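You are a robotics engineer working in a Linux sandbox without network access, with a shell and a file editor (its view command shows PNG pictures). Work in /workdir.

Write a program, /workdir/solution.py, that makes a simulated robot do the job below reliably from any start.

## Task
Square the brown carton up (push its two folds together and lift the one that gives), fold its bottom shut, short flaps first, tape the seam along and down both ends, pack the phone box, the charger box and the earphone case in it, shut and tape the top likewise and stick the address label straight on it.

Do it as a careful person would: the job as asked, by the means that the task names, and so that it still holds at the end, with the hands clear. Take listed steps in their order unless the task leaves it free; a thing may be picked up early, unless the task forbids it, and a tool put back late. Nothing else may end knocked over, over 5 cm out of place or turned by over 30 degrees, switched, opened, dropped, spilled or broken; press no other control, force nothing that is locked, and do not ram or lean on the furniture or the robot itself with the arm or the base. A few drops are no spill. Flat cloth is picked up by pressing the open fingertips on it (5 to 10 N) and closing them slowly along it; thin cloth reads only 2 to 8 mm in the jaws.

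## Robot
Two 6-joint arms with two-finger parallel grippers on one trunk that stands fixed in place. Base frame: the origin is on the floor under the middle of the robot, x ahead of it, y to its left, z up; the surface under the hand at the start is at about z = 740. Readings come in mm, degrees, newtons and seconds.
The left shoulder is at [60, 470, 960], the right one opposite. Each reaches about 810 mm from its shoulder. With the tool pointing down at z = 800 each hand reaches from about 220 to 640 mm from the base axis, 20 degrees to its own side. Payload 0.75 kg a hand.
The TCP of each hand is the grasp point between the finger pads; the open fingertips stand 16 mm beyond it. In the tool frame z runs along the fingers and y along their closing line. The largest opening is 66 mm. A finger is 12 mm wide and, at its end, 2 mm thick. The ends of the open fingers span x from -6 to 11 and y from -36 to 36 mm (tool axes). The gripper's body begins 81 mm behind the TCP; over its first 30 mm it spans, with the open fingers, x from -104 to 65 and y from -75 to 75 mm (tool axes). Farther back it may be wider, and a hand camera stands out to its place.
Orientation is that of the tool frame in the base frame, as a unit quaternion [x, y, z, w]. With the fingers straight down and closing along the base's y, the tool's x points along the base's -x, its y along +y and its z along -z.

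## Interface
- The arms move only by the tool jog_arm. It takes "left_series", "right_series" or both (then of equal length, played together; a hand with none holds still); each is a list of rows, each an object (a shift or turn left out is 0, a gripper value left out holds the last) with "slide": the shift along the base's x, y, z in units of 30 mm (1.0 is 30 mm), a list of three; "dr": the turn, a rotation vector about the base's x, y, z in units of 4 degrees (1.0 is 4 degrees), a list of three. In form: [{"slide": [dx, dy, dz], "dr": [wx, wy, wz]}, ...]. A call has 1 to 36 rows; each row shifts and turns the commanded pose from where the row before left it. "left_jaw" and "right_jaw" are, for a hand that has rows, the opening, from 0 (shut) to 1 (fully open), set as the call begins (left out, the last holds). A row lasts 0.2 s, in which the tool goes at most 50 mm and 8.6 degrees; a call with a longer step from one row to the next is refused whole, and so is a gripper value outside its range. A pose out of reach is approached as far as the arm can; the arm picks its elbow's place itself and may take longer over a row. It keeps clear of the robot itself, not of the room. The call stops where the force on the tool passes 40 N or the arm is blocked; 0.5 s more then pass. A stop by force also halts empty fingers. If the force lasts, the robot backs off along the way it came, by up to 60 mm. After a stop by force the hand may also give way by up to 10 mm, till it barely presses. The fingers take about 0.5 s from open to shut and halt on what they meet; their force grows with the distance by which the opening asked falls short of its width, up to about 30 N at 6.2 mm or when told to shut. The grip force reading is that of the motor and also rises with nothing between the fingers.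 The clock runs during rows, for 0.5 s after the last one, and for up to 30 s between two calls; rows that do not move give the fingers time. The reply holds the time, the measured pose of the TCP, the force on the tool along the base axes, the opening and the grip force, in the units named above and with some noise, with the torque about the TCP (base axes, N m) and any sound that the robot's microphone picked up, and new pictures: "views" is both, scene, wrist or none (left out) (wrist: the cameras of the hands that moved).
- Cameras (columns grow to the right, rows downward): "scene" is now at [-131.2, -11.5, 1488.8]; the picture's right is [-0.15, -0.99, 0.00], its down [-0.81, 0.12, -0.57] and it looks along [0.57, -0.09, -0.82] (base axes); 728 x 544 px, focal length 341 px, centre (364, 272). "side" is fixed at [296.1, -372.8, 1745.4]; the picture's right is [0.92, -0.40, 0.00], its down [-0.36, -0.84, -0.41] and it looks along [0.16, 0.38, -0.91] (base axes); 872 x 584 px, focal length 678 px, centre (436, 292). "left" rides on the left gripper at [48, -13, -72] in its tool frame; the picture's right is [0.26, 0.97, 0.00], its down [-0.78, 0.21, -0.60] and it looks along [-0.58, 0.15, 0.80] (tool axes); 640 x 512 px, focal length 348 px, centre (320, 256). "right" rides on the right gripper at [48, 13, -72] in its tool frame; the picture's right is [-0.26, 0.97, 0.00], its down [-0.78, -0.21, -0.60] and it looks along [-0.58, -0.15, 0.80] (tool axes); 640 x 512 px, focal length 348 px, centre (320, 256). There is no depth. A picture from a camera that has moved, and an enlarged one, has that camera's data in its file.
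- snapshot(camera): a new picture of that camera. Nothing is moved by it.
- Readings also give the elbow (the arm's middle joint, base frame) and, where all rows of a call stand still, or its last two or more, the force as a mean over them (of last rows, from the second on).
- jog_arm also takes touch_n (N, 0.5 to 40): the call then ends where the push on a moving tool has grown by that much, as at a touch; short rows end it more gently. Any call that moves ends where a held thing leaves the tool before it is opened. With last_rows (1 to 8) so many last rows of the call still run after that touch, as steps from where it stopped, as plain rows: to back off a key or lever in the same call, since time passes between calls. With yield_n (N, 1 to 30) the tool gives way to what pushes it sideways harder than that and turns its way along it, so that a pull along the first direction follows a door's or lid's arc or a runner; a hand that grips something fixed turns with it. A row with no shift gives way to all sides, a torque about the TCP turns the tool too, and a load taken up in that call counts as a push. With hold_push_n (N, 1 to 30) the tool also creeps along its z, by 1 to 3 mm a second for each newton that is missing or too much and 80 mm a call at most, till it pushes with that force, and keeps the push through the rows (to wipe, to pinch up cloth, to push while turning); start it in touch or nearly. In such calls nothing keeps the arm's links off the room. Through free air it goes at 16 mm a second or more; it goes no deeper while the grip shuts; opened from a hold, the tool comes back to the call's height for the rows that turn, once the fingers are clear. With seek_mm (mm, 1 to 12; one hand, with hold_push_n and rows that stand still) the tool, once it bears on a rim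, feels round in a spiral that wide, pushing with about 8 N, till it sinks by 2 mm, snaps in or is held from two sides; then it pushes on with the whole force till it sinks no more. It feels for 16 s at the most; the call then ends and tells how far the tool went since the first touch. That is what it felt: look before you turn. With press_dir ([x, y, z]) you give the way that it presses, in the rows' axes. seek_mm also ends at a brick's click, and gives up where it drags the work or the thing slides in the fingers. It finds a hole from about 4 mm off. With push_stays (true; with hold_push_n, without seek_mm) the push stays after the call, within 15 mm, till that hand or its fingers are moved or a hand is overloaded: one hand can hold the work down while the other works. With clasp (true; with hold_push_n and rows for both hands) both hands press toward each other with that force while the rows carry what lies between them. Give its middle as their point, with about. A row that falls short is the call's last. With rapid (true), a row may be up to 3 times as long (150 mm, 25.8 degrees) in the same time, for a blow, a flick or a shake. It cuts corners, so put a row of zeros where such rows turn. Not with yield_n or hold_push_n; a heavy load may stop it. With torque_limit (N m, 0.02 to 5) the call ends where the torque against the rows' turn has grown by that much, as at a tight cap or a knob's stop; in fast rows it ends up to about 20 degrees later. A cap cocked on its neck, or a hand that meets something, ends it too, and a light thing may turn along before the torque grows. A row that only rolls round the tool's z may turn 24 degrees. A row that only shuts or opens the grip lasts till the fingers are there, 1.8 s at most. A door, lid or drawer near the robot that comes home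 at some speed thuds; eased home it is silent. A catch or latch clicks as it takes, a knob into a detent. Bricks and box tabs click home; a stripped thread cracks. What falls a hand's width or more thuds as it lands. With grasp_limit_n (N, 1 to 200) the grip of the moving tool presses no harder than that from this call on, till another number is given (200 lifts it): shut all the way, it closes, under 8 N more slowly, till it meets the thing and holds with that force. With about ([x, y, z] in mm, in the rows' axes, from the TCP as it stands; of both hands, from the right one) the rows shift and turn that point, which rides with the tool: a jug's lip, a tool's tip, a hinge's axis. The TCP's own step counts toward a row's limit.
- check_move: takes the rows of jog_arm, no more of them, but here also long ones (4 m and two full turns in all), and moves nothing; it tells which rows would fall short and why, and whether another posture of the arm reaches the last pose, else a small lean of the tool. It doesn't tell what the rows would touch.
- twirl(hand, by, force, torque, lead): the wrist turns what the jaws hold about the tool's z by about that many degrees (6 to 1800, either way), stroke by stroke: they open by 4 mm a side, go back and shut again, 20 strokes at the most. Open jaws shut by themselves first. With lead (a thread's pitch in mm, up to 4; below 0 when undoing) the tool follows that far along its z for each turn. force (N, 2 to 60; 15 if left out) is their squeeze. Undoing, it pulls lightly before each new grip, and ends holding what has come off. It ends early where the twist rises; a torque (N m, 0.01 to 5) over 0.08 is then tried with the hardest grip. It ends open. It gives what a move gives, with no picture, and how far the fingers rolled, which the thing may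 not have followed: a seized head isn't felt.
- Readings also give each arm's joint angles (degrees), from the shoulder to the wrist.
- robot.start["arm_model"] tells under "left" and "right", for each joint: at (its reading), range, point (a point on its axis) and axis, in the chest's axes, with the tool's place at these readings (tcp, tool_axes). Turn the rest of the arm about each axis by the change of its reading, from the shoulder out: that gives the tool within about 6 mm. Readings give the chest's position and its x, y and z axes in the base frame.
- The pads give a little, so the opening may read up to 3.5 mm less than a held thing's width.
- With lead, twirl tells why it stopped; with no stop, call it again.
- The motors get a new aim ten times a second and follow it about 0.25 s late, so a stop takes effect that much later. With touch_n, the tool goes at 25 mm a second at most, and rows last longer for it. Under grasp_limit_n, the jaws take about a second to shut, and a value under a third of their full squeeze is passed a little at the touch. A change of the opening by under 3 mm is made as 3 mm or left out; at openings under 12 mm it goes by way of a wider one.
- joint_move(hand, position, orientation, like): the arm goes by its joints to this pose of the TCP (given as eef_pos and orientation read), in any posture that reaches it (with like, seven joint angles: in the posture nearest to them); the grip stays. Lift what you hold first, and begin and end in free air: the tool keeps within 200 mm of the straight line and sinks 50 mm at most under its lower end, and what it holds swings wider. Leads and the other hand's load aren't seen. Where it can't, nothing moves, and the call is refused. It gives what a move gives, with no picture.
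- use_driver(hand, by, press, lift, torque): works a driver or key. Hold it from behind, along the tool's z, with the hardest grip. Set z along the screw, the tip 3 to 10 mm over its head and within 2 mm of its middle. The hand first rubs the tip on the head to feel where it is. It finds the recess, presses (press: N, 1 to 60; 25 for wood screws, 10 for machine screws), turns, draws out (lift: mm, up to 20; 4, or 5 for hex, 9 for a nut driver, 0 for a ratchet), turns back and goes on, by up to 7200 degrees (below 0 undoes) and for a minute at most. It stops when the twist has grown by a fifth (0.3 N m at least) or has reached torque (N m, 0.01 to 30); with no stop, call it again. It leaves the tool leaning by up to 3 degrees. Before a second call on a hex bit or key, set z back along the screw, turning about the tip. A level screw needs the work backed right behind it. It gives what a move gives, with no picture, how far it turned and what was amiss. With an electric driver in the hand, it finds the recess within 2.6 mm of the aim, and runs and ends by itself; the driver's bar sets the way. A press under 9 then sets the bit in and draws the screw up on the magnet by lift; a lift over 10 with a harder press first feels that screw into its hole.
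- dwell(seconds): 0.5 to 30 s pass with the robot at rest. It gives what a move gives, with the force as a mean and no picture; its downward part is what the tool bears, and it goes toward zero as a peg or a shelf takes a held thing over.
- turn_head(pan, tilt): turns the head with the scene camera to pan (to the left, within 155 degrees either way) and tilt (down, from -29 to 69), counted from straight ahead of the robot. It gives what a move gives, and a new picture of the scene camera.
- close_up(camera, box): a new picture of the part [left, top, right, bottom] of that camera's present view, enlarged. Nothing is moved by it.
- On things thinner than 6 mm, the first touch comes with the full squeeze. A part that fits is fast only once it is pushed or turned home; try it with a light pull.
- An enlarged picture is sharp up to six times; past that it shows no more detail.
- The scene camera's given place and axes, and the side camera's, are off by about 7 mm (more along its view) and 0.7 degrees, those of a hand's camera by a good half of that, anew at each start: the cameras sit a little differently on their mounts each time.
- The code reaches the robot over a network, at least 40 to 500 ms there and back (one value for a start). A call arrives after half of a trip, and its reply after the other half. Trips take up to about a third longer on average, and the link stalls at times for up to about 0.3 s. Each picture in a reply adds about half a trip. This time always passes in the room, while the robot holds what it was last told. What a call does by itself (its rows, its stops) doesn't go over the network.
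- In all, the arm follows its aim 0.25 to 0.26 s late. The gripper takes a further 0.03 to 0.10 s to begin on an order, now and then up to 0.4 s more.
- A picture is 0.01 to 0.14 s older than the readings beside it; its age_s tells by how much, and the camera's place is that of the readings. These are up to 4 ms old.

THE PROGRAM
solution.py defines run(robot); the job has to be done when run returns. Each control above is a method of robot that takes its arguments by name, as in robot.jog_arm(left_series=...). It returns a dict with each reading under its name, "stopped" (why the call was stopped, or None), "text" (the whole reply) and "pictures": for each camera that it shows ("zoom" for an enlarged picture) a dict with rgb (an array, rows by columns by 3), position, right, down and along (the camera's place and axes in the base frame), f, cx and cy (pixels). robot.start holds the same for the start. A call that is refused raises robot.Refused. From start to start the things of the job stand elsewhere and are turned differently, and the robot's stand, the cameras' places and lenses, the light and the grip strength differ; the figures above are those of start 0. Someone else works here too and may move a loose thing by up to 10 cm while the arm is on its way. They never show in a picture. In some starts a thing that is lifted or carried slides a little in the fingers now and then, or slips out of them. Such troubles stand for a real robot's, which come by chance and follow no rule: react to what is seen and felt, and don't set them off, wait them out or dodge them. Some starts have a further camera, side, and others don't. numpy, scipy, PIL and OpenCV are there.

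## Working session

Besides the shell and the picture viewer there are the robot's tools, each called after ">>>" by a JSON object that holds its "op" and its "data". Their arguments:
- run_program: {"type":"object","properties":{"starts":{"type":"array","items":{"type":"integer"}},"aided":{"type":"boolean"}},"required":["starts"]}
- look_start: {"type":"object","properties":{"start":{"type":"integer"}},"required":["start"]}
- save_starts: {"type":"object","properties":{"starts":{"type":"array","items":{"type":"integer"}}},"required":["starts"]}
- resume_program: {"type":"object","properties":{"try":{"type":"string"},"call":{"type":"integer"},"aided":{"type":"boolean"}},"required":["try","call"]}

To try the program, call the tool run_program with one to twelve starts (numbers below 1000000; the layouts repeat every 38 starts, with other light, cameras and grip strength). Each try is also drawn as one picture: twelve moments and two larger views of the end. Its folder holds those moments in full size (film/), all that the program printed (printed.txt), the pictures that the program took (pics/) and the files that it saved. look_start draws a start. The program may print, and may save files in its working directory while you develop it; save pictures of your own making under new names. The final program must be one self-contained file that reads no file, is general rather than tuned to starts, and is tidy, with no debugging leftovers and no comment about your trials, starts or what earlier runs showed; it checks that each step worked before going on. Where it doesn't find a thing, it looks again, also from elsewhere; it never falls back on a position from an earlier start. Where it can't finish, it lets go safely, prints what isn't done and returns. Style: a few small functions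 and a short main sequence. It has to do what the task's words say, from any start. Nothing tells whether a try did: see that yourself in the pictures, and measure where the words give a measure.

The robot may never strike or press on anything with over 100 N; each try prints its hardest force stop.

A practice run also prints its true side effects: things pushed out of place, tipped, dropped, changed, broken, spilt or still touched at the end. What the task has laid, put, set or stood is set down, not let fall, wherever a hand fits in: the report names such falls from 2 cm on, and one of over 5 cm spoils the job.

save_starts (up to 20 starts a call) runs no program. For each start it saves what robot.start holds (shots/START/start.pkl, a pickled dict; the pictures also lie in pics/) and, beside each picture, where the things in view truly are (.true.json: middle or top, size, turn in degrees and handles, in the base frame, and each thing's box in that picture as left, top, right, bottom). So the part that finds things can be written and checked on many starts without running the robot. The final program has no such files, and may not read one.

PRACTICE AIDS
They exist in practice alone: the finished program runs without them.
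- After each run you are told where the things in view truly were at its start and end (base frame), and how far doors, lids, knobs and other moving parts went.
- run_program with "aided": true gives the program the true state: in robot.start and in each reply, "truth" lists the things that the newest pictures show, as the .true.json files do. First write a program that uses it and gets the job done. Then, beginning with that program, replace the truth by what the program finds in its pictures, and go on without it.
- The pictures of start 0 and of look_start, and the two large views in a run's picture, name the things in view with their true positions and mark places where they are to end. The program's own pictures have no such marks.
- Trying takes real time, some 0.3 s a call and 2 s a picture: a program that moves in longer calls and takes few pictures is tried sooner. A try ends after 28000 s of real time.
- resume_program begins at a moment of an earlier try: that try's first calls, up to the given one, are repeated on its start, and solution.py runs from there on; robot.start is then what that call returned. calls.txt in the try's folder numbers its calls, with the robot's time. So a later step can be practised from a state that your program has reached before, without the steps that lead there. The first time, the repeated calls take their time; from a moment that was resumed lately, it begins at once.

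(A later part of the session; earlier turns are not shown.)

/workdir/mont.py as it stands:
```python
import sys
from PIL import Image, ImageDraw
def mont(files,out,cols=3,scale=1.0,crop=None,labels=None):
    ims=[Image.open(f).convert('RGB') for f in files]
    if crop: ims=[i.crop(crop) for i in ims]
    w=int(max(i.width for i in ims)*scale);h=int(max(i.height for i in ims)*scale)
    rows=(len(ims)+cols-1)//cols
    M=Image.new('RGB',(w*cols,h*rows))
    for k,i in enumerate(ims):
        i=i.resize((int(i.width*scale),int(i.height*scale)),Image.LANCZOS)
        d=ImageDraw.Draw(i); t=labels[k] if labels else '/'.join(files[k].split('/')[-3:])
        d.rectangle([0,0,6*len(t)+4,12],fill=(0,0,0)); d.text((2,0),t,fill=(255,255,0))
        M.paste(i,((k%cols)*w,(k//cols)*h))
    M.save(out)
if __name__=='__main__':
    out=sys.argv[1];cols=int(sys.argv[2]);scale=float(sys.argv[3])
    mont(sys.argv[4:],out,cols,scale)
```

```bash
cd /workdir; ls runs/141_start84/pics | grep png | tr '\n' ' ' | fold -w 4000; echo; cat src/square.py; cat src/scene.py
```

```text
000_left.png 000_right.png 000_scene.png 000_side.png 002_scene.png 003_zoom.png 004_zoom.png 005_zoom.png 009_left.png 012_left.png 014_left.png 016_left.png 019_left.png 021_left.png 024_left.png 027_left.png 029_left.png 032_left.png 037_right.png 039_right.png 042_right.png 044_right.png 047_right.png 049_right.png 052_right.png 054_right.png 057_right.png 059_right.png 064_scene.png 065_zoom.png 066_zoom.png 067_zoom.png 069_zoom.png 070_zoom.png 071_zoom.png 075_left.png 078_left.png 094_zoom.png 096_left.png 1000_zoom.png 1001_zoom.png 1003_right.png 1006_left.png 1008_zoom.png 1009_zoom.png 100_left.png 1012_left.png 1015_left.png 1020_left.png 1028_zoom.png 1032_zoom.png 1033_zoom.png 1034_zoom.png 1036_right.png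 1039_left.png 1041_zoom.png 1042_zoom.png 1044_left.png 1056_zoom.png 1059_left.png 1064_left.png 1072_zoom.png 1074_left.png 1079_left.png 1087_zoom.png 1089_left.png 1094_left.png 1102_zoom.png 1104_left.png 1109_left.png 1117_zoom.png 1119_left.png 1124_left.png 1133_zoom.png 1142_zoom.png 1152_zoom.png 1154_left.png 1159_left.png 1167_zoom.png 1189_zoom.png 1199_zoom.png 119_zoom.png 1201_left.png 1206_left.png 1214_zoom.png 1216_left.png 121_left.png 1221_left.png 1229_zoom.png 1231_left.png 1236_left.png 1244_zoom.png 1246_left.png 1251_left.png 1260_zoom.png 1262_left.png 1267_left.png 1275_zoom.png 1277_left.png 127_left.png 1282_left.png 1290_zoom.png 1293_left.png 1298_left.png 1306_zoom.png 1315_zoom.png 1338_zoom.png 1350_zoom.png 1360_zoom.png 1371_zoom.png 1373_left.png 1378_left.png 1386_zoom.png 1388_left.png 1393_left.png 1401_zoom.png 1403_left.png 1408_left.png 1416_zoom.png 1418_left.png 1423_left.png 1431_zoom.png 1441_zoom.png 1452_zoom.png 1475_zoom.png 1485_zoom.png 148_zoom.png 1495_zoom.png 1505_zoom.png 1507_left.png 1512_left.png 1520_zoom.png 1522_left.png 1528_left.png 1536_zoom.png 1538_left.png 1543_left.png 1551_zoom.png 1553_left.png 1558_left.png 1566_zoom.png 1568_left.png 1573_left.png 1581_zoom.png 1584_left.png 1589_left.png 1597_zoom.png 160_zoom.png 1619_zoom.png 1632_zoom.png 1642_zoom.png 1644_left.png 1649_left.png 1668_zoom.png 1679_zoom.png 1689_zoom.png 1699_zoom.png 1709_zoom.png 1711_left.png 1716_left.png 171_zoom.png 1733_zoom.png 1735_left.png 1740_left.png 1749_zoom.png 1770_zoom.png 1784_zoom.png 1809_zoom.png 1821_zoom.png 1825_zoom.png 182_zoom.png 1849_zoom.png 1860_zoom.png 1882_zoom.png 1893_zoom.png 1917_zoom.png 1930_zoom.png 193_zoom.png 1955_zoom.png 1963_zoom.png 1987_zoom.png 2001_zoom.png 2025_zoom.png 2037_zoom.png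 204_zoom.png 2061_zoom.png 2073_zoom.png 2077_zoom.png 2101_zoom.png 2114_zoom.png 2137_zoom.png 2150_zoom.png 215_zoom.png 2174_zoom.png 2187_zoom.png 2212_zoom.png 2223_zoom.png 2248_zoom.png 224_zoom.png 2261_zoom.png 2283_zoom.png 2292_zoom.png 229_zoom.png 230_zoom.png 2316_zoom.png 231_zoom.png 232_zoom.png 2330_zoom.png 243_zoom.png 254_zoom.png 265_zoom.png 275_zoom.png 289_zoom.png 290_zoom.png 291_zoom.png 292_zoom.png 303_zoom.png 314_zoom.png 325_zoom.png 335_zoom.png 346_zoom.png 356_zoom.png 366_zoom.png 370_zoom.png 371_zoom.png 372_zoom.png 373_zoom.png 384_zoom.png 394_zoom.png 421_zoom.png 439_zoom.png 452_zoom.png 461_zoom.png 478_zoom.png 491_zoom.png 503_zoom.png 513_zoom.png 524_zoom.png 527_right.png 543_zoom.png 544_left.png 593_zoom.png 594_zoom.png 595_zoom.png 597_left.png 600_right.png 614_zoom.png 626_zoom.png 652_zoom.png 654_left.png 659_left.png 667_zoom.png 668_zoom.png 669_zoom.png 671_right.png 674_left.png 676_zoom.png 677_zoom.png 680_left.png 683_left.png 688_left.png 696_zoom.png 697_zoom.png 698_zoom.png 700_right.png 703_left.png 705_zoom.png 706_zoom.png 708_left.png 723_zoom.png 725_left.png 730_left.png 738_zoom.png 740_left.png 745_left.png 753_zoom.png 755_left.png 760_left.png 769_zoom.png 771_left.png 776_left.png 784_zoom.png 794_zoom.png 804_zoom.png 807_left.png 812_left.png 820_zoom.png 822_left.png 827_left.png 835_zoom.png 862_zoom.png 876_zoom.png 878_left.png 883_left.png 891_z
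oom.png 893_left.png 898_left.png 907_zoom.png 909_left.png 914_left.png 933_zoom.png 956_zoom.png 958_left.png 963_left.png 971_zoom.png 972_zoom.png 973_zoom.png 975_right.png 978_left.png 980_zoom.png 981_zoom.png 983_left.png 986_left.png 991_left.png 999_zoom.png 
# ---------------------------------------------------------------- squaring up

SEAM = level(137)       # how the seam runs while the carton is worked on
FLAT = 10               # up to this opening the carton counts as flat


def work_spot(scene):
    """Where the carton stands, within reach of both hands, while its bottom is shut."""
    return vec(max(372, scene.edge + 68), -106, TABLE)


def packing_spot(scene):
    x = work_spot(scene)[0]
    return vec(x, -SHOULDER[1] - math.sqrt(638 ** 2 - (x - SHOULDER[0]) ** 2), TABLE)


def flat_goal(scene):
    """Where the flat carton is squared up: on the table, and with room for a hand between it and the tape gun."""
    return vec(max(375, scene.edge + 70), max(-190, (scene.gun.p + scene.gun.R @ GUN_HANDLE)[1] + 340), TABLE)


def ramp(x, *points):
    """Piecewise linear in x, through points given as x, y, x, y, ..."""
    return float(np.interp(x, points[::2], points[1::2]))


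def in_step(moments):
    """A list of {arm: pose} as {arm: list of poses}."""
    return {arm: [moment[arm] for moment in moments] for arm in moments[0]}


def drag_paths(arm, stops):
    """The paths of a hand's fingertips on those points of the flat carton that it reaches at all stops."""
    paths = []
    for length, width in product(np.linspace(-160, 160, 9), np.linspace(-100, 100, 5)):
        points = [centre + along * length + cross(along, Z) * width + 12 * Z for centre, along in stops]
        home = arm.homeward(points[0])
        options = ([Pose(p, leaning(home, lean, x=home)) for p in points] for lean in (12, 25, 34, 41, 47))
        paths += islice((path for path in options if all(pose.p[0] > 290 and arm.reaches(pose) for pose in path)), 1)
    return paths


def plan_drag(rig, flat, goal):
    """Paths for both hands that take the flat carton as far toward its goal as they can; else one for the right hand."""
    def merit(paths):
        points = np.array([[pose.p for pose in path] for path in paths])
        apart = points[0] - points[-1]
        return min(norm(apart[0]), 300) - norm(points[:, 0].mean(0) - flat.centre) - 1000 * (apart[:, 1].min() < 170)

    swing = wrap(90 - yaw_of(flat.along))
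    for arms, part in product((rig.arms, [rig.right]), (1, 0.7, 0.5, 0.3)):
        stops = [(flat.centre + (goal - flat.centre) * s, turn(Z, swing * s) @ flat.along) for s in np.linspace(0, part, 6)]
        best = max(product(*(drag_paths(arm, stops) for arm in arms)), key=merit, default=None)
        if best and (len(arms) == 1 or merit(best) > 0):
            return dict(zip(arms, best))
    raise Trouble('the flat carton is out of reach')


def drag(rig, paths, press):
    """Slides a thing along the table under the fingertips."""
    rig.swing({arm: arm.raised(path[0], 100) for arm, path in paths.items()}, jaws={arm: 0 for arm in paths})
    rig.reach({arm: shifted(path[0], 12 * Z) for arm, path in paths.items()})
    rig.move({arm: shifted(path[0], ZERO, -press * Z) for arm, path in paths.items()}, speed=8)
    rig.move({arm: [shifted(b, ZERO, 1.6 * (b.p - a.p) / max(norm(b.p - a.p), 4) - press * Z) for a, b in zip(path, path[1:])]
              for arm, path in paths.items()}, speed=12)
    rig.move({arm: [path[-1], arm.raised(path[-1], 100)] for arm, path in paths.items()})


def at_folds(rig, corner, along, angle=0.0, tilt=0.0, force=0.0, out=0.0, up=0.0):
    """Both hands at the folds of the tube that is open by angle and stands on its lower corner, tilted."""
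    left = corner + LONG * (along * cos(tilt) + Z * sin(tilt))
    right = corner + SHORT * (Z * sin(angle - tilt) - along * cos(angle - tilt))
    push = force * unit(left - right)
    lean_left, lean_right = ramp(left[2] - TABLE, 5, 29, 45, 48), ramp(angle, 7, 28, 40, 40)
    return {rig.left: Pose(left + along * out + Z * up, leaning(along, lean_left, x=cross(Z, along)), -push * min(1, tilt / 4)),
            rig.right: Pose(right - along * (out + 5) + Z * (up + 3), leaning(-along, lean_right, x=-along), push)}


def squeeze_open(rig, tube):
    """Pushes the folds together, lifting the right one, until the tube is bent well past square."""
    def hands(*state, **offsets):
        poses = at_folds(rig, corner, along, *state, **offsets)
        return {arm: shifted(pose, errors[arm], pose.force) for arm, pose in poses.items()}

    (left, right), (corner, along, opening) = rig.arms, tube
    start, errors = opening if opening > FLAT else 0, dict.fromkeys(rig.arms, ZERO)
    rig.swing(hands(start, out=13, up=90), jaws={left: 0, right: 30})
    rig.reach(hands(start, out=13, up=40))
    rig.move(hands(start, out=13, up=9), speed=15)
    if start:
        rig.feel({left: -Z})
        errors = {left: left.pose.p - hands()[left].p, right: 13 * along}
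        rig.move({right: hands(start, 0, 3)[right]}, speed=5)
    else:
        rig.feel({left: -Z, right: -Z})
        hover = Pose(right.pose.p + 0.5 * Z, right.target.R)
        rig.move({right: [hover, shifted(hover, along * ((left.pose.p - hover.p) @ along - LONG - SHORT + 8))]}, speed=6)
        rig.move({right: Pose(right.pose.p, hover.R, 10 * along)}, speed=4)
        errors = {arm: arm.pose.p - pose.p for arm, pose in hands().items()}
        for angle, force in ((3, 13), (7, 14), (7, 26), (15, 15)):
            rig.move({right: hands(angle, 0, force)[right]}, speed=5)
    rig.move(in_step([hands(angle, ramp(angle, max(15, start), 0, 125, 35), ramp(angle, 30, 11, 60, 5))
                      for angle in (22, 30, 50, 70, 90, 110, 128) if angle > start]), speed=8)
    rig.wait(60)
    rig.move(in_step([hands(120, 22, 2), hands(108, 11), hands(92, 4), hands(85, 2, out=5)]), speed=8)
    rig.move(hands(90, out=40, up=40), speed=12)
    rig.move({arm: shifted(arm.target, vec(0, 50 * arm.side, 150)) for arm in rig.arms})


def stand_on_top_flaps(rig, tube, spot):
    """Takes the lying tube by its upper bottom flap and stands it bottom up."""
    hand, along, away = rig.right, tube.along, cross(tube.along, Z)
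    pinch = roof_of(tube) - away * (WALL / 2 + FLAP - 34)
    height = WALL + 2 * FLAP - 34

    def pitched(degrees):
        return frame(away * cos(degrees) - Z * sin(degrees), x=-along)

    R = pitched(28)
    before = Pose(pinch - 75 * R[:, 2], R)
    rig.swing({hand: shifted(before, 60 * Z)}, jaws={hand: 66})
    rig.reach({hand: before})
    rig.move({hand: Pose(pinch - 8 * Z, R)}, speed=15)
    rig.move({hand: Pose(pinch + 8 * Z, R)}, jaws={hand: 0}, speed=4, rest=2)
    hanging = vec(392, -110, TABLE + height + 30)
    rig.move({hand: [Pose(pinch + (hanging - pinch) * s + Z * 50 * sin(180 * s), pitched(28 + 62 * s))
                     for s in np.linspace(0.1, 1, 10)]}, speed=15)
    start, swing = hanging - away * SHORT / 2, wrap(yaw_of(-SEAM) - yaw_of(along))
    path = [Pose(start + (at_height(spot, start[2]) - start) * s + turn(Z, swing * s) @ away * (SHORT + CARD) / 2,
                 turn(Z, swing * s) @ pitched(90)) for s in np.linspace(0.1, 1, 10)]
    rig.reach({hand: path})
    rig.move({hand: shifted(path[-1], -32 * Z, -Z)}, speed=6)
    rig.grip(hand, 40)
    rig.move({hand: shifted(path[-1], 60 * Z)}, speed=15)
    return Box(at_height(spot, TABLE + FLAP + WALL), SEAM, -6)


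def line_flat_up(rig):
    """Brings the flat carton to where it is squared up."""
    goal = flat_goal(rig.scene)
    for press in (5, 7, 9, 11, 11, 11, 11):
        flat = rig.scene.carton
        if norm(flat.centre - goal) < 14 and abs(wrap(yaw_of(flat.along) - 90)) < 5:
            return
        drag(rig, plan_drag(rig, flat, goal), press)
        find_flat(rig)
    raise Trouble('the flat carton does not slide')


def square_up(rig):
    scene = rig.scene
    for _ in range(4):
        if scene.box or scene.tube.opening > 75:
            break
        for _ in range(2 if scene.tube.opening < FLAT else 0):
            clear_the_way(rig, zones_in_use(scene))
            line_flat_up(rig)
        squeeze_open(rig, scene.tube)
        find_tube(rig)
    else:
        raise Trouble('the carton does not open')
    if not scene.box:
        box = stand_on_top_flaps(rig, scene.tube, work_spot(scene))
        scene.carton = Thing(work_spot(scene), SEAM, (LONG + 40, SHORT + 60, WALL + 2 * FLAP))
        find_box(rig, box, reach=60, swing=25)
# ---------------------------------------------------------------- where things are

# A standing carton: the middle of its upper rim, at the height of the long flaps' hinges, the way of its seam, how far it
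# is off square, how far its upper flaps are folded in, from the side that the seam points to on, and whether tape holds them.
Box = namedtuple('Box', 'top along skew flaps taped', defaults=(0.0, UPRIGHT, False))
# A lying carton: the middle of its lower right edge, the way to its left fold, and how far it is open.
Tube = namedtuple('Tube', 'corner along opening')
LONG_SIDES, SHORT_SIDES = (90, 270), (0, 180)       # in degrees from the way of the seam
SIDES = LONG_SIDES + SHORT_SIDES
# The part of the table where a thing is looked for: its middle and half sizes, and how far the thing may be turned.
WHEREABOUTS = {'goods': ((450, 10), (220, 290), 90), 'label': ((610, 110), (170, 200), 50),
               'tape gun': ((520, -500), (170, 170), 50)}
# The score from which a match is trusted.
SURE = {'phone box': 0.33, 'charger box': 0.33, 'earphone case': 0.28, 'label': 0.33, 'tape gun': 0.3, 'held gun': 0.2,
        'fallen gun': 0.25, 'carton': 0.26}


def block_round(gun, margin=0):
    return Thing(at_height(gun.p + gun.R @ vec(-141, 51, 0), TABLE), gun.R[:, 0], (307 + 2 * margin, 125 + 2 * margin, 58))


def model_of(box):
    return BOTTOM_UP if box.top[2] > TABLE + WALL + FLAP / 2 else TOP_UP


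def values_of(box):
    return vec(*box.top[:2], yaw_of(box.along), box.skew, *box.flaps)


class Scene:
    """Where the things of the job were last seen."""

    def __init__(self):
        self.edge = self.mat = self.carton = self.tube = self.box = self.gun = self.gun_home = self.label = None
        self.goods, self.misses, self.side, self.back = {}, [], -600, 700

    @property
    def feeder(self):
        label = self.label
        return [label, Thing(label.centre + 26 * label.along, label.along, (120, 122, 75))] if label else []

    @property
    def wall(self):
        return Thing(vec(0, self.side - 516, TABLE), X, (4000, 1000, 2000))

    @property
    def placard(self):
        return Thing(vec(self.back + 200, -260, TABLE), X, (400, 480, 100))

    def screens(self):
        """The blocks that may hide a thing on the table, or whose print may be taken for one."""
        blocks = [(self.placard.centre + 50 * Z, np.eye(3), np.divide(self.placard.size, 2))]
        return blocks + (model_of(self.box)(values_of(self.box), ZERO).blocks if self.box else [])

    def obstacles(self):
        return [thing for thing in (self.carton, self.gun and block_round(self.gun), *self.feeder, *self.goods.values()) if thing]

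    def note(self, name, values):
        centre, along = vec(*values[:2], TABLE), level(values[2])
        if name == 'tape gun':
            self.gun = lying_gun(GUN_HUB, *values)
        elif name == 'label':
            self.label = Thing(centre, along, SIZES[name])
        else:
            self.goods[name] = Thing(centre, along, SIZES[name])

    def note_tube(self, x, y, yaw, opening):
        along, overhang, height = level(yaw), SHORT * cos(opening), SHORT * sin(opening) + 2 * CARD
        self.box, self.tube = None, Tube(vec(x, y, TABLE) + along * (overhang - LONG / 2), along, opening)
        self.carton = Thing(vec(x, y, TABLE) + along * overhang / 2, along, (LONG + abs(overhang), WALL + 2 * FLAP, height))

    def note_box(self, box):
        rise, spread = FLAP * cos(min(map(abs, box.flaps))), -FLAP * sin(min(0, *box.flaps))
        size = (LONG + 8, SHORT + 8 + 2 * spread, box.top[2] - TABLE + rise + 2)
        self.box, self.carton = box, Thing(at_height(box.top, TABLE), box.along, size)


def make_sure(rig, name, point, radius, match_in):
    """Looks, if need be again and from elsewhere, till the views give a good match; gives its values."""
    for views in views_of(rig, point, radius):
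        match = match_in(views)
        if match.score > SURE[name]:
            return match.values
    raise Trouble(f'the {name} is nowhere to be seen')


def find(rig, name, near=None):
    """Finds a good, the label or the tape gun: near a place, or else wherever such a thing may lie."""
    def look_within(middle, reach):
        rig.scene.note(name, make_sure(rig, name, vec(*middle, TABLE + 30), max(reach) + 110,
                                       lambda views: search(views, KINDS[name], vec(*middle, 0), reach, swing, screens)))

    screens = rig.scene.screens() if name in STOWAGE else ()
    *area, swing = WHEREABOUTS['goods' if name in STOWAGE else name]
    if near is not None:
        with suppress(Trouble):
            return look_within(near[:2], (125, 125))
    look_within(*area)


def find_fallen_gun(rig):
    """Finds the tape gun where it belongs, or else by its handle, whichever way round and up it has come to lie."""
    def model(values, eye):
        return gun_at(lying_gun(GUN_HANDLE, *values), eye)

    def match_in(views):
        views = [view.without(rig.scene.carton) for view in views]
        x, y, yaw = search(views, HANDLE, middle, (230, 300), 90).values
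        options = [(vec(x, y, yaw + about, upturned), 36, 8) for about, upturned in product((0, 180), (0, 1))]
        return best_of(locate(views, model, [guess], (reach, reach), swing, 5, 2, vec(10, 10, 5, 0.1))
                       for guess, reach, swing in options + [(at_home, 70, 35)])

    home, middle = rig.scene.gun_home, vec(460, -370, 0)
    at_home = vec(*(home.p + home.R @ GUN_HANDLE)[:2], yaw_of(home.R[:, 0]), 0)
    rig.scene.gun = lying_gun(GUN_HANDLE, *make_sure(rig, 'fallen gun', middle + TABLE * Z, 400, match_in))
    return rig.scene.gun


def confirm(rig, arm, name, centre, along):
    """Looks from a hand at what it is about to take; tells whether it is still there, and notes where it is if that shows."""
    views, guess = [look(rig, arm.camera)], vec(*centre[:2], yaw_of(along))
    options = [(guess, 10, 8), (guess, 80, 0)] + [(guess + 90 * Z, 14, 8)] * (name == 'earphone case')
    values, score = best_of(locate(views, KINDS[name].model, [guess], (reach, reach), swing, 4)
                            for guess, reach, swing in options)
    there = score > 0.7 * SURE[name] and norm(values[:2] - centre[:2]) < 22
    rig.scene.goods.pop(name, None)
    if there or score > SURE[name]:
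        rig.scene.note(name, values)
    return there


def match_flat(views):
    values, score = locate(views, LYING, [vec(420, -240, 90)], (190, 210), 110, 10, 5)
    return Match(np.r_[values, 2], score)


def roof_of(tube):
    """The middle of the lying carton's upper wall."""
    return tube.corner + tube.along * (LONG / 2 - SHORT * cos(tube.opening)) + Z * (SHORT * sin(tube.opening) + 1.5 * CARD)


def match_tube(views, tube, reach, swing):
    """The best match of the lying carton, however far it is open, within reach and swing of where it is expected."""
    spread = vec(10, 10, 5, 8)
    guesses = [vec(*roof_of(tube._replace(opening=opening))[:2], yaw_of(tube.along), opening) for opening in (2, 30, 55, 88)]
    values = locate(views, LYING, guesses, reach, swing, 8, 1, spread).values
    return refine(views, LYING, tune(views, LYING, values, 3, np.arange(2, 110, 3)), spread)


def find_flat(rig):
    rig.scene.note_tube(*make_sure(rig, 'carton', vec(430, -170, TABLE), 400, match_flat))


def find_tube(rig):
    tube = rig.scene.tube
    middle = tube.corner + 35 * tube.along + 60 * Z
    rig.scene.note_tube(*make_sure(rig, 'carton', middle, 290, lambda views: match_tube(views, tube, (45, 70), 16)))


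def match_box(views, box, reach, swing, sides=SIDES, skews=(-7, 0, 7)):
    """The best match of the standing carton within reach and swing of this one; the flaps on these sides may stand anyhow."""
    model, spread = model_of(box), vec(10, 10, 5, 5, 8, 8, 8, 8)
    guesses = [values_of(box._replace(skew=box.skew + skew)) for skew in skews]
    values = locate(views, model, guesses, (reach, reach), swing, 7, 2, spread).values
    expected = refine(views, model, values, spread)
    values = tune(views, model, values, 3, values[3] + steps(9, 3))
    for side in sides:
        if side % 180 or min(values[5::2]) < 70:
            values = tune(views, model, values, 4 + side // 90, np.arange(-42, 91, 4) if side % 180 else np.arange(-10, 103, 4))
    return best_of([expected, refine(views, model, values, spread)])


def find_box(rig, box, *sides, reach=28, swing=12):
    """Finds the standing carton, which is expected as given, and how far the flaps on these sides are folded in."""
    def match_in(views):
        match = match_box(views, box, reach, swing, sides, (0,))
        for enough, wider in ((0.31, 35), (SURE['carton'], 90)):
            if match.score < enough:
                match = best_of([match, match_box(views, box, 120, wider, () if box.taped else SIDES)])
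        return match

    x, y, yaw, skew, *flaps = make_sure(rig, 'carton', box.top - 20 * Z, 190 + reach, match_in)
    rig.scene.note_box(Box(vec(x, y, box.top[2]), level(yaw), skew, tuple(flaps), box.taped))
    return rig.scene.box


def find_loose_carton(rig):
    """Finds the carton, whose flaps are still straight, whether it lies flat, lies open or stands."""
    def match_in(views):
        return best_of([match_flat(views), match_tube(views, tube, (130, 150), 45), match_box(views, box, 130, 90, ())])

    middle = vec(410, -170, TABLE)
    tube, box = Tube(middle - 35 * Y, Y, 2), Box(middle + vec(0, 50, FLAP + WALL), level(125))
    x, y, yaw, *more = make_sure(rig, 'carton', middle + 60 * Z, 400, match_in)
    if len(more) == 1:
        rig.scene.note_tube(x, y, yaw, *more)
    else:
        rig.scene.note_box(Box(vec(x, y, box.top[2]), level(yaw), more[0], tuple(more[1:])))


def survey(rig):
    rig.retire()
    rig.scene.edge, rig.scene.back, rig.scene.mat, rig.scene.side = bare_wood(look(rig, rig.head))
    for name in KINDS:
        find(rig, name)
    find_flat(rig)
```

```bash
cd /workdir; d=runs/141_start84/pics; python3 mont.py tmp/a.png 5 0.5 $d/{067,094,119,148,160,171,182,193,204,215,224,232,243,254,265,275,292,303,314,325}_zoom.png
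```

```text
(no output)
```

View /workdir/tmp/a.png

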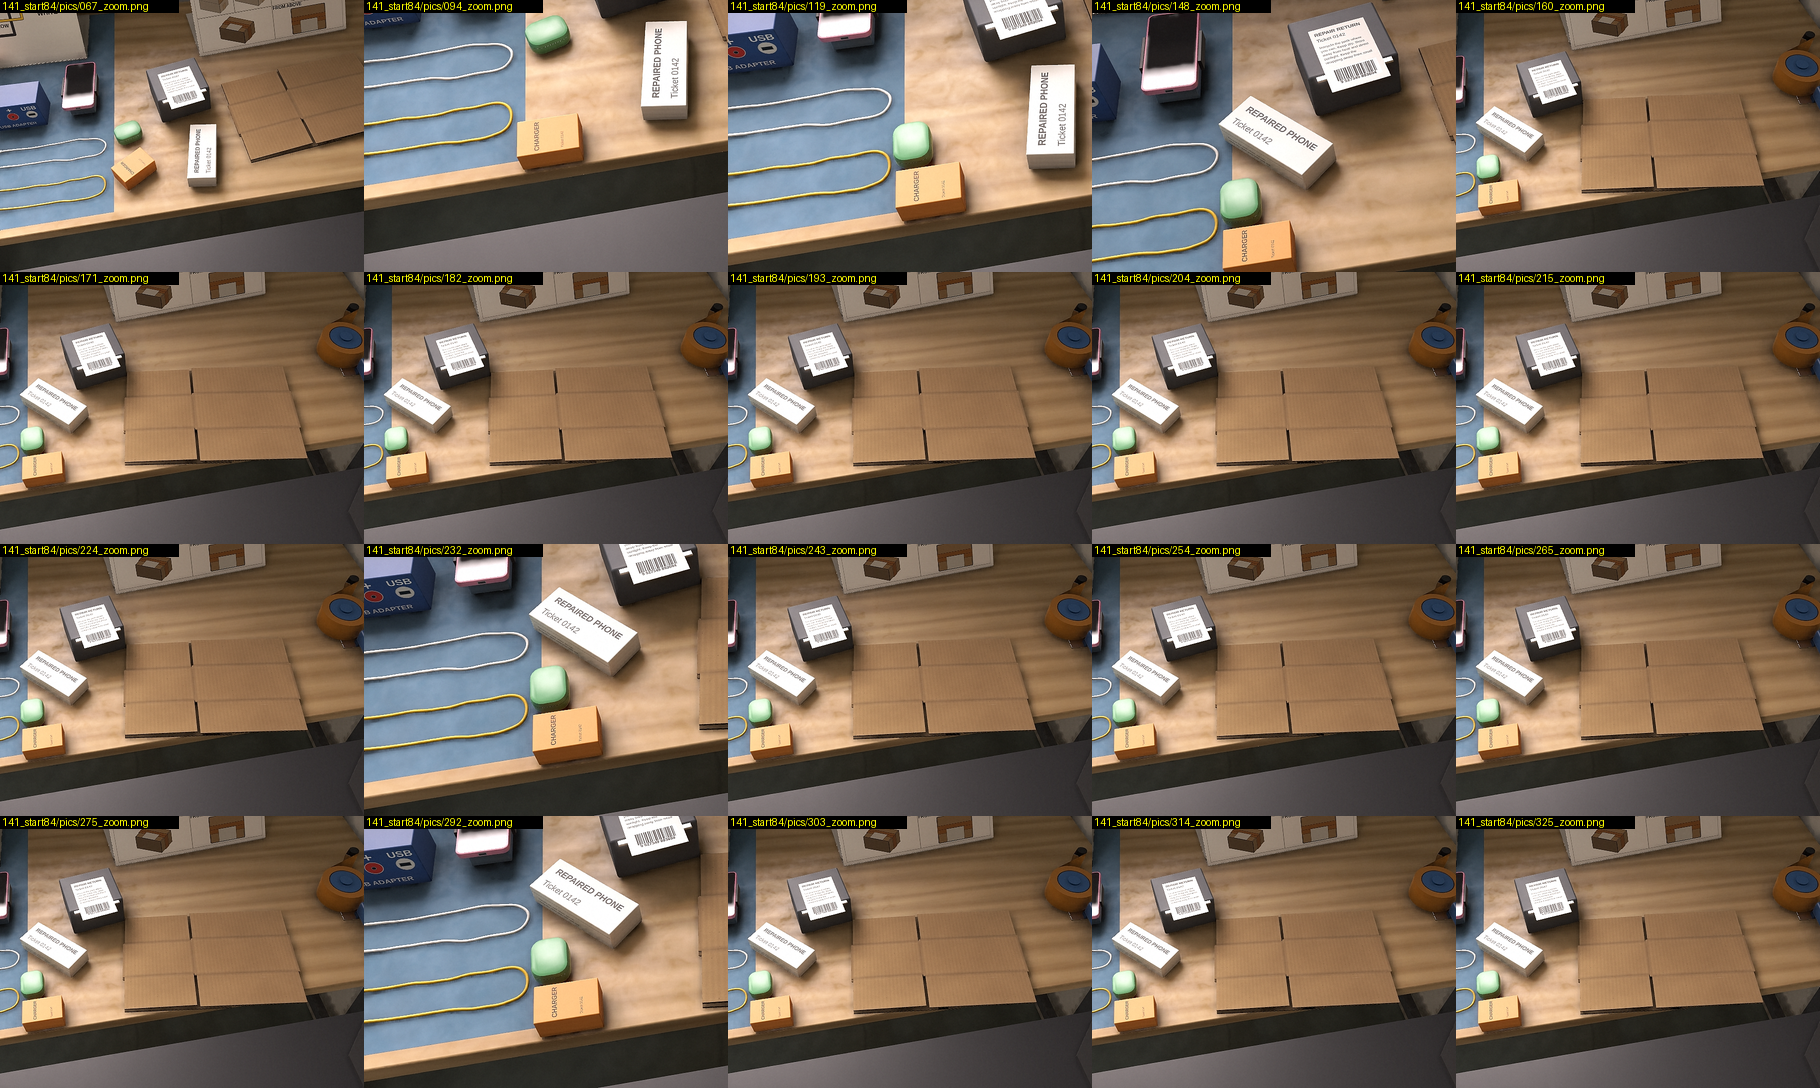

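```bash
cd /workdir; d=runs/141_start84/pics; python3 mont.py tmp/a.png 5 0.5 $d/{373_zoom,394_zoom,626_zoom,652_zoom,654_left,659_left,667_zoom,669_zoom,671_right,674_left,676_zoom,677_zoom,680_left,683_left,688_left,696_zoom,706_zoom,708_left,723_zoom,725_left,730_left,738_zoom,740_left,745_left,753_zoom}.png
```

```text
(no output)
```

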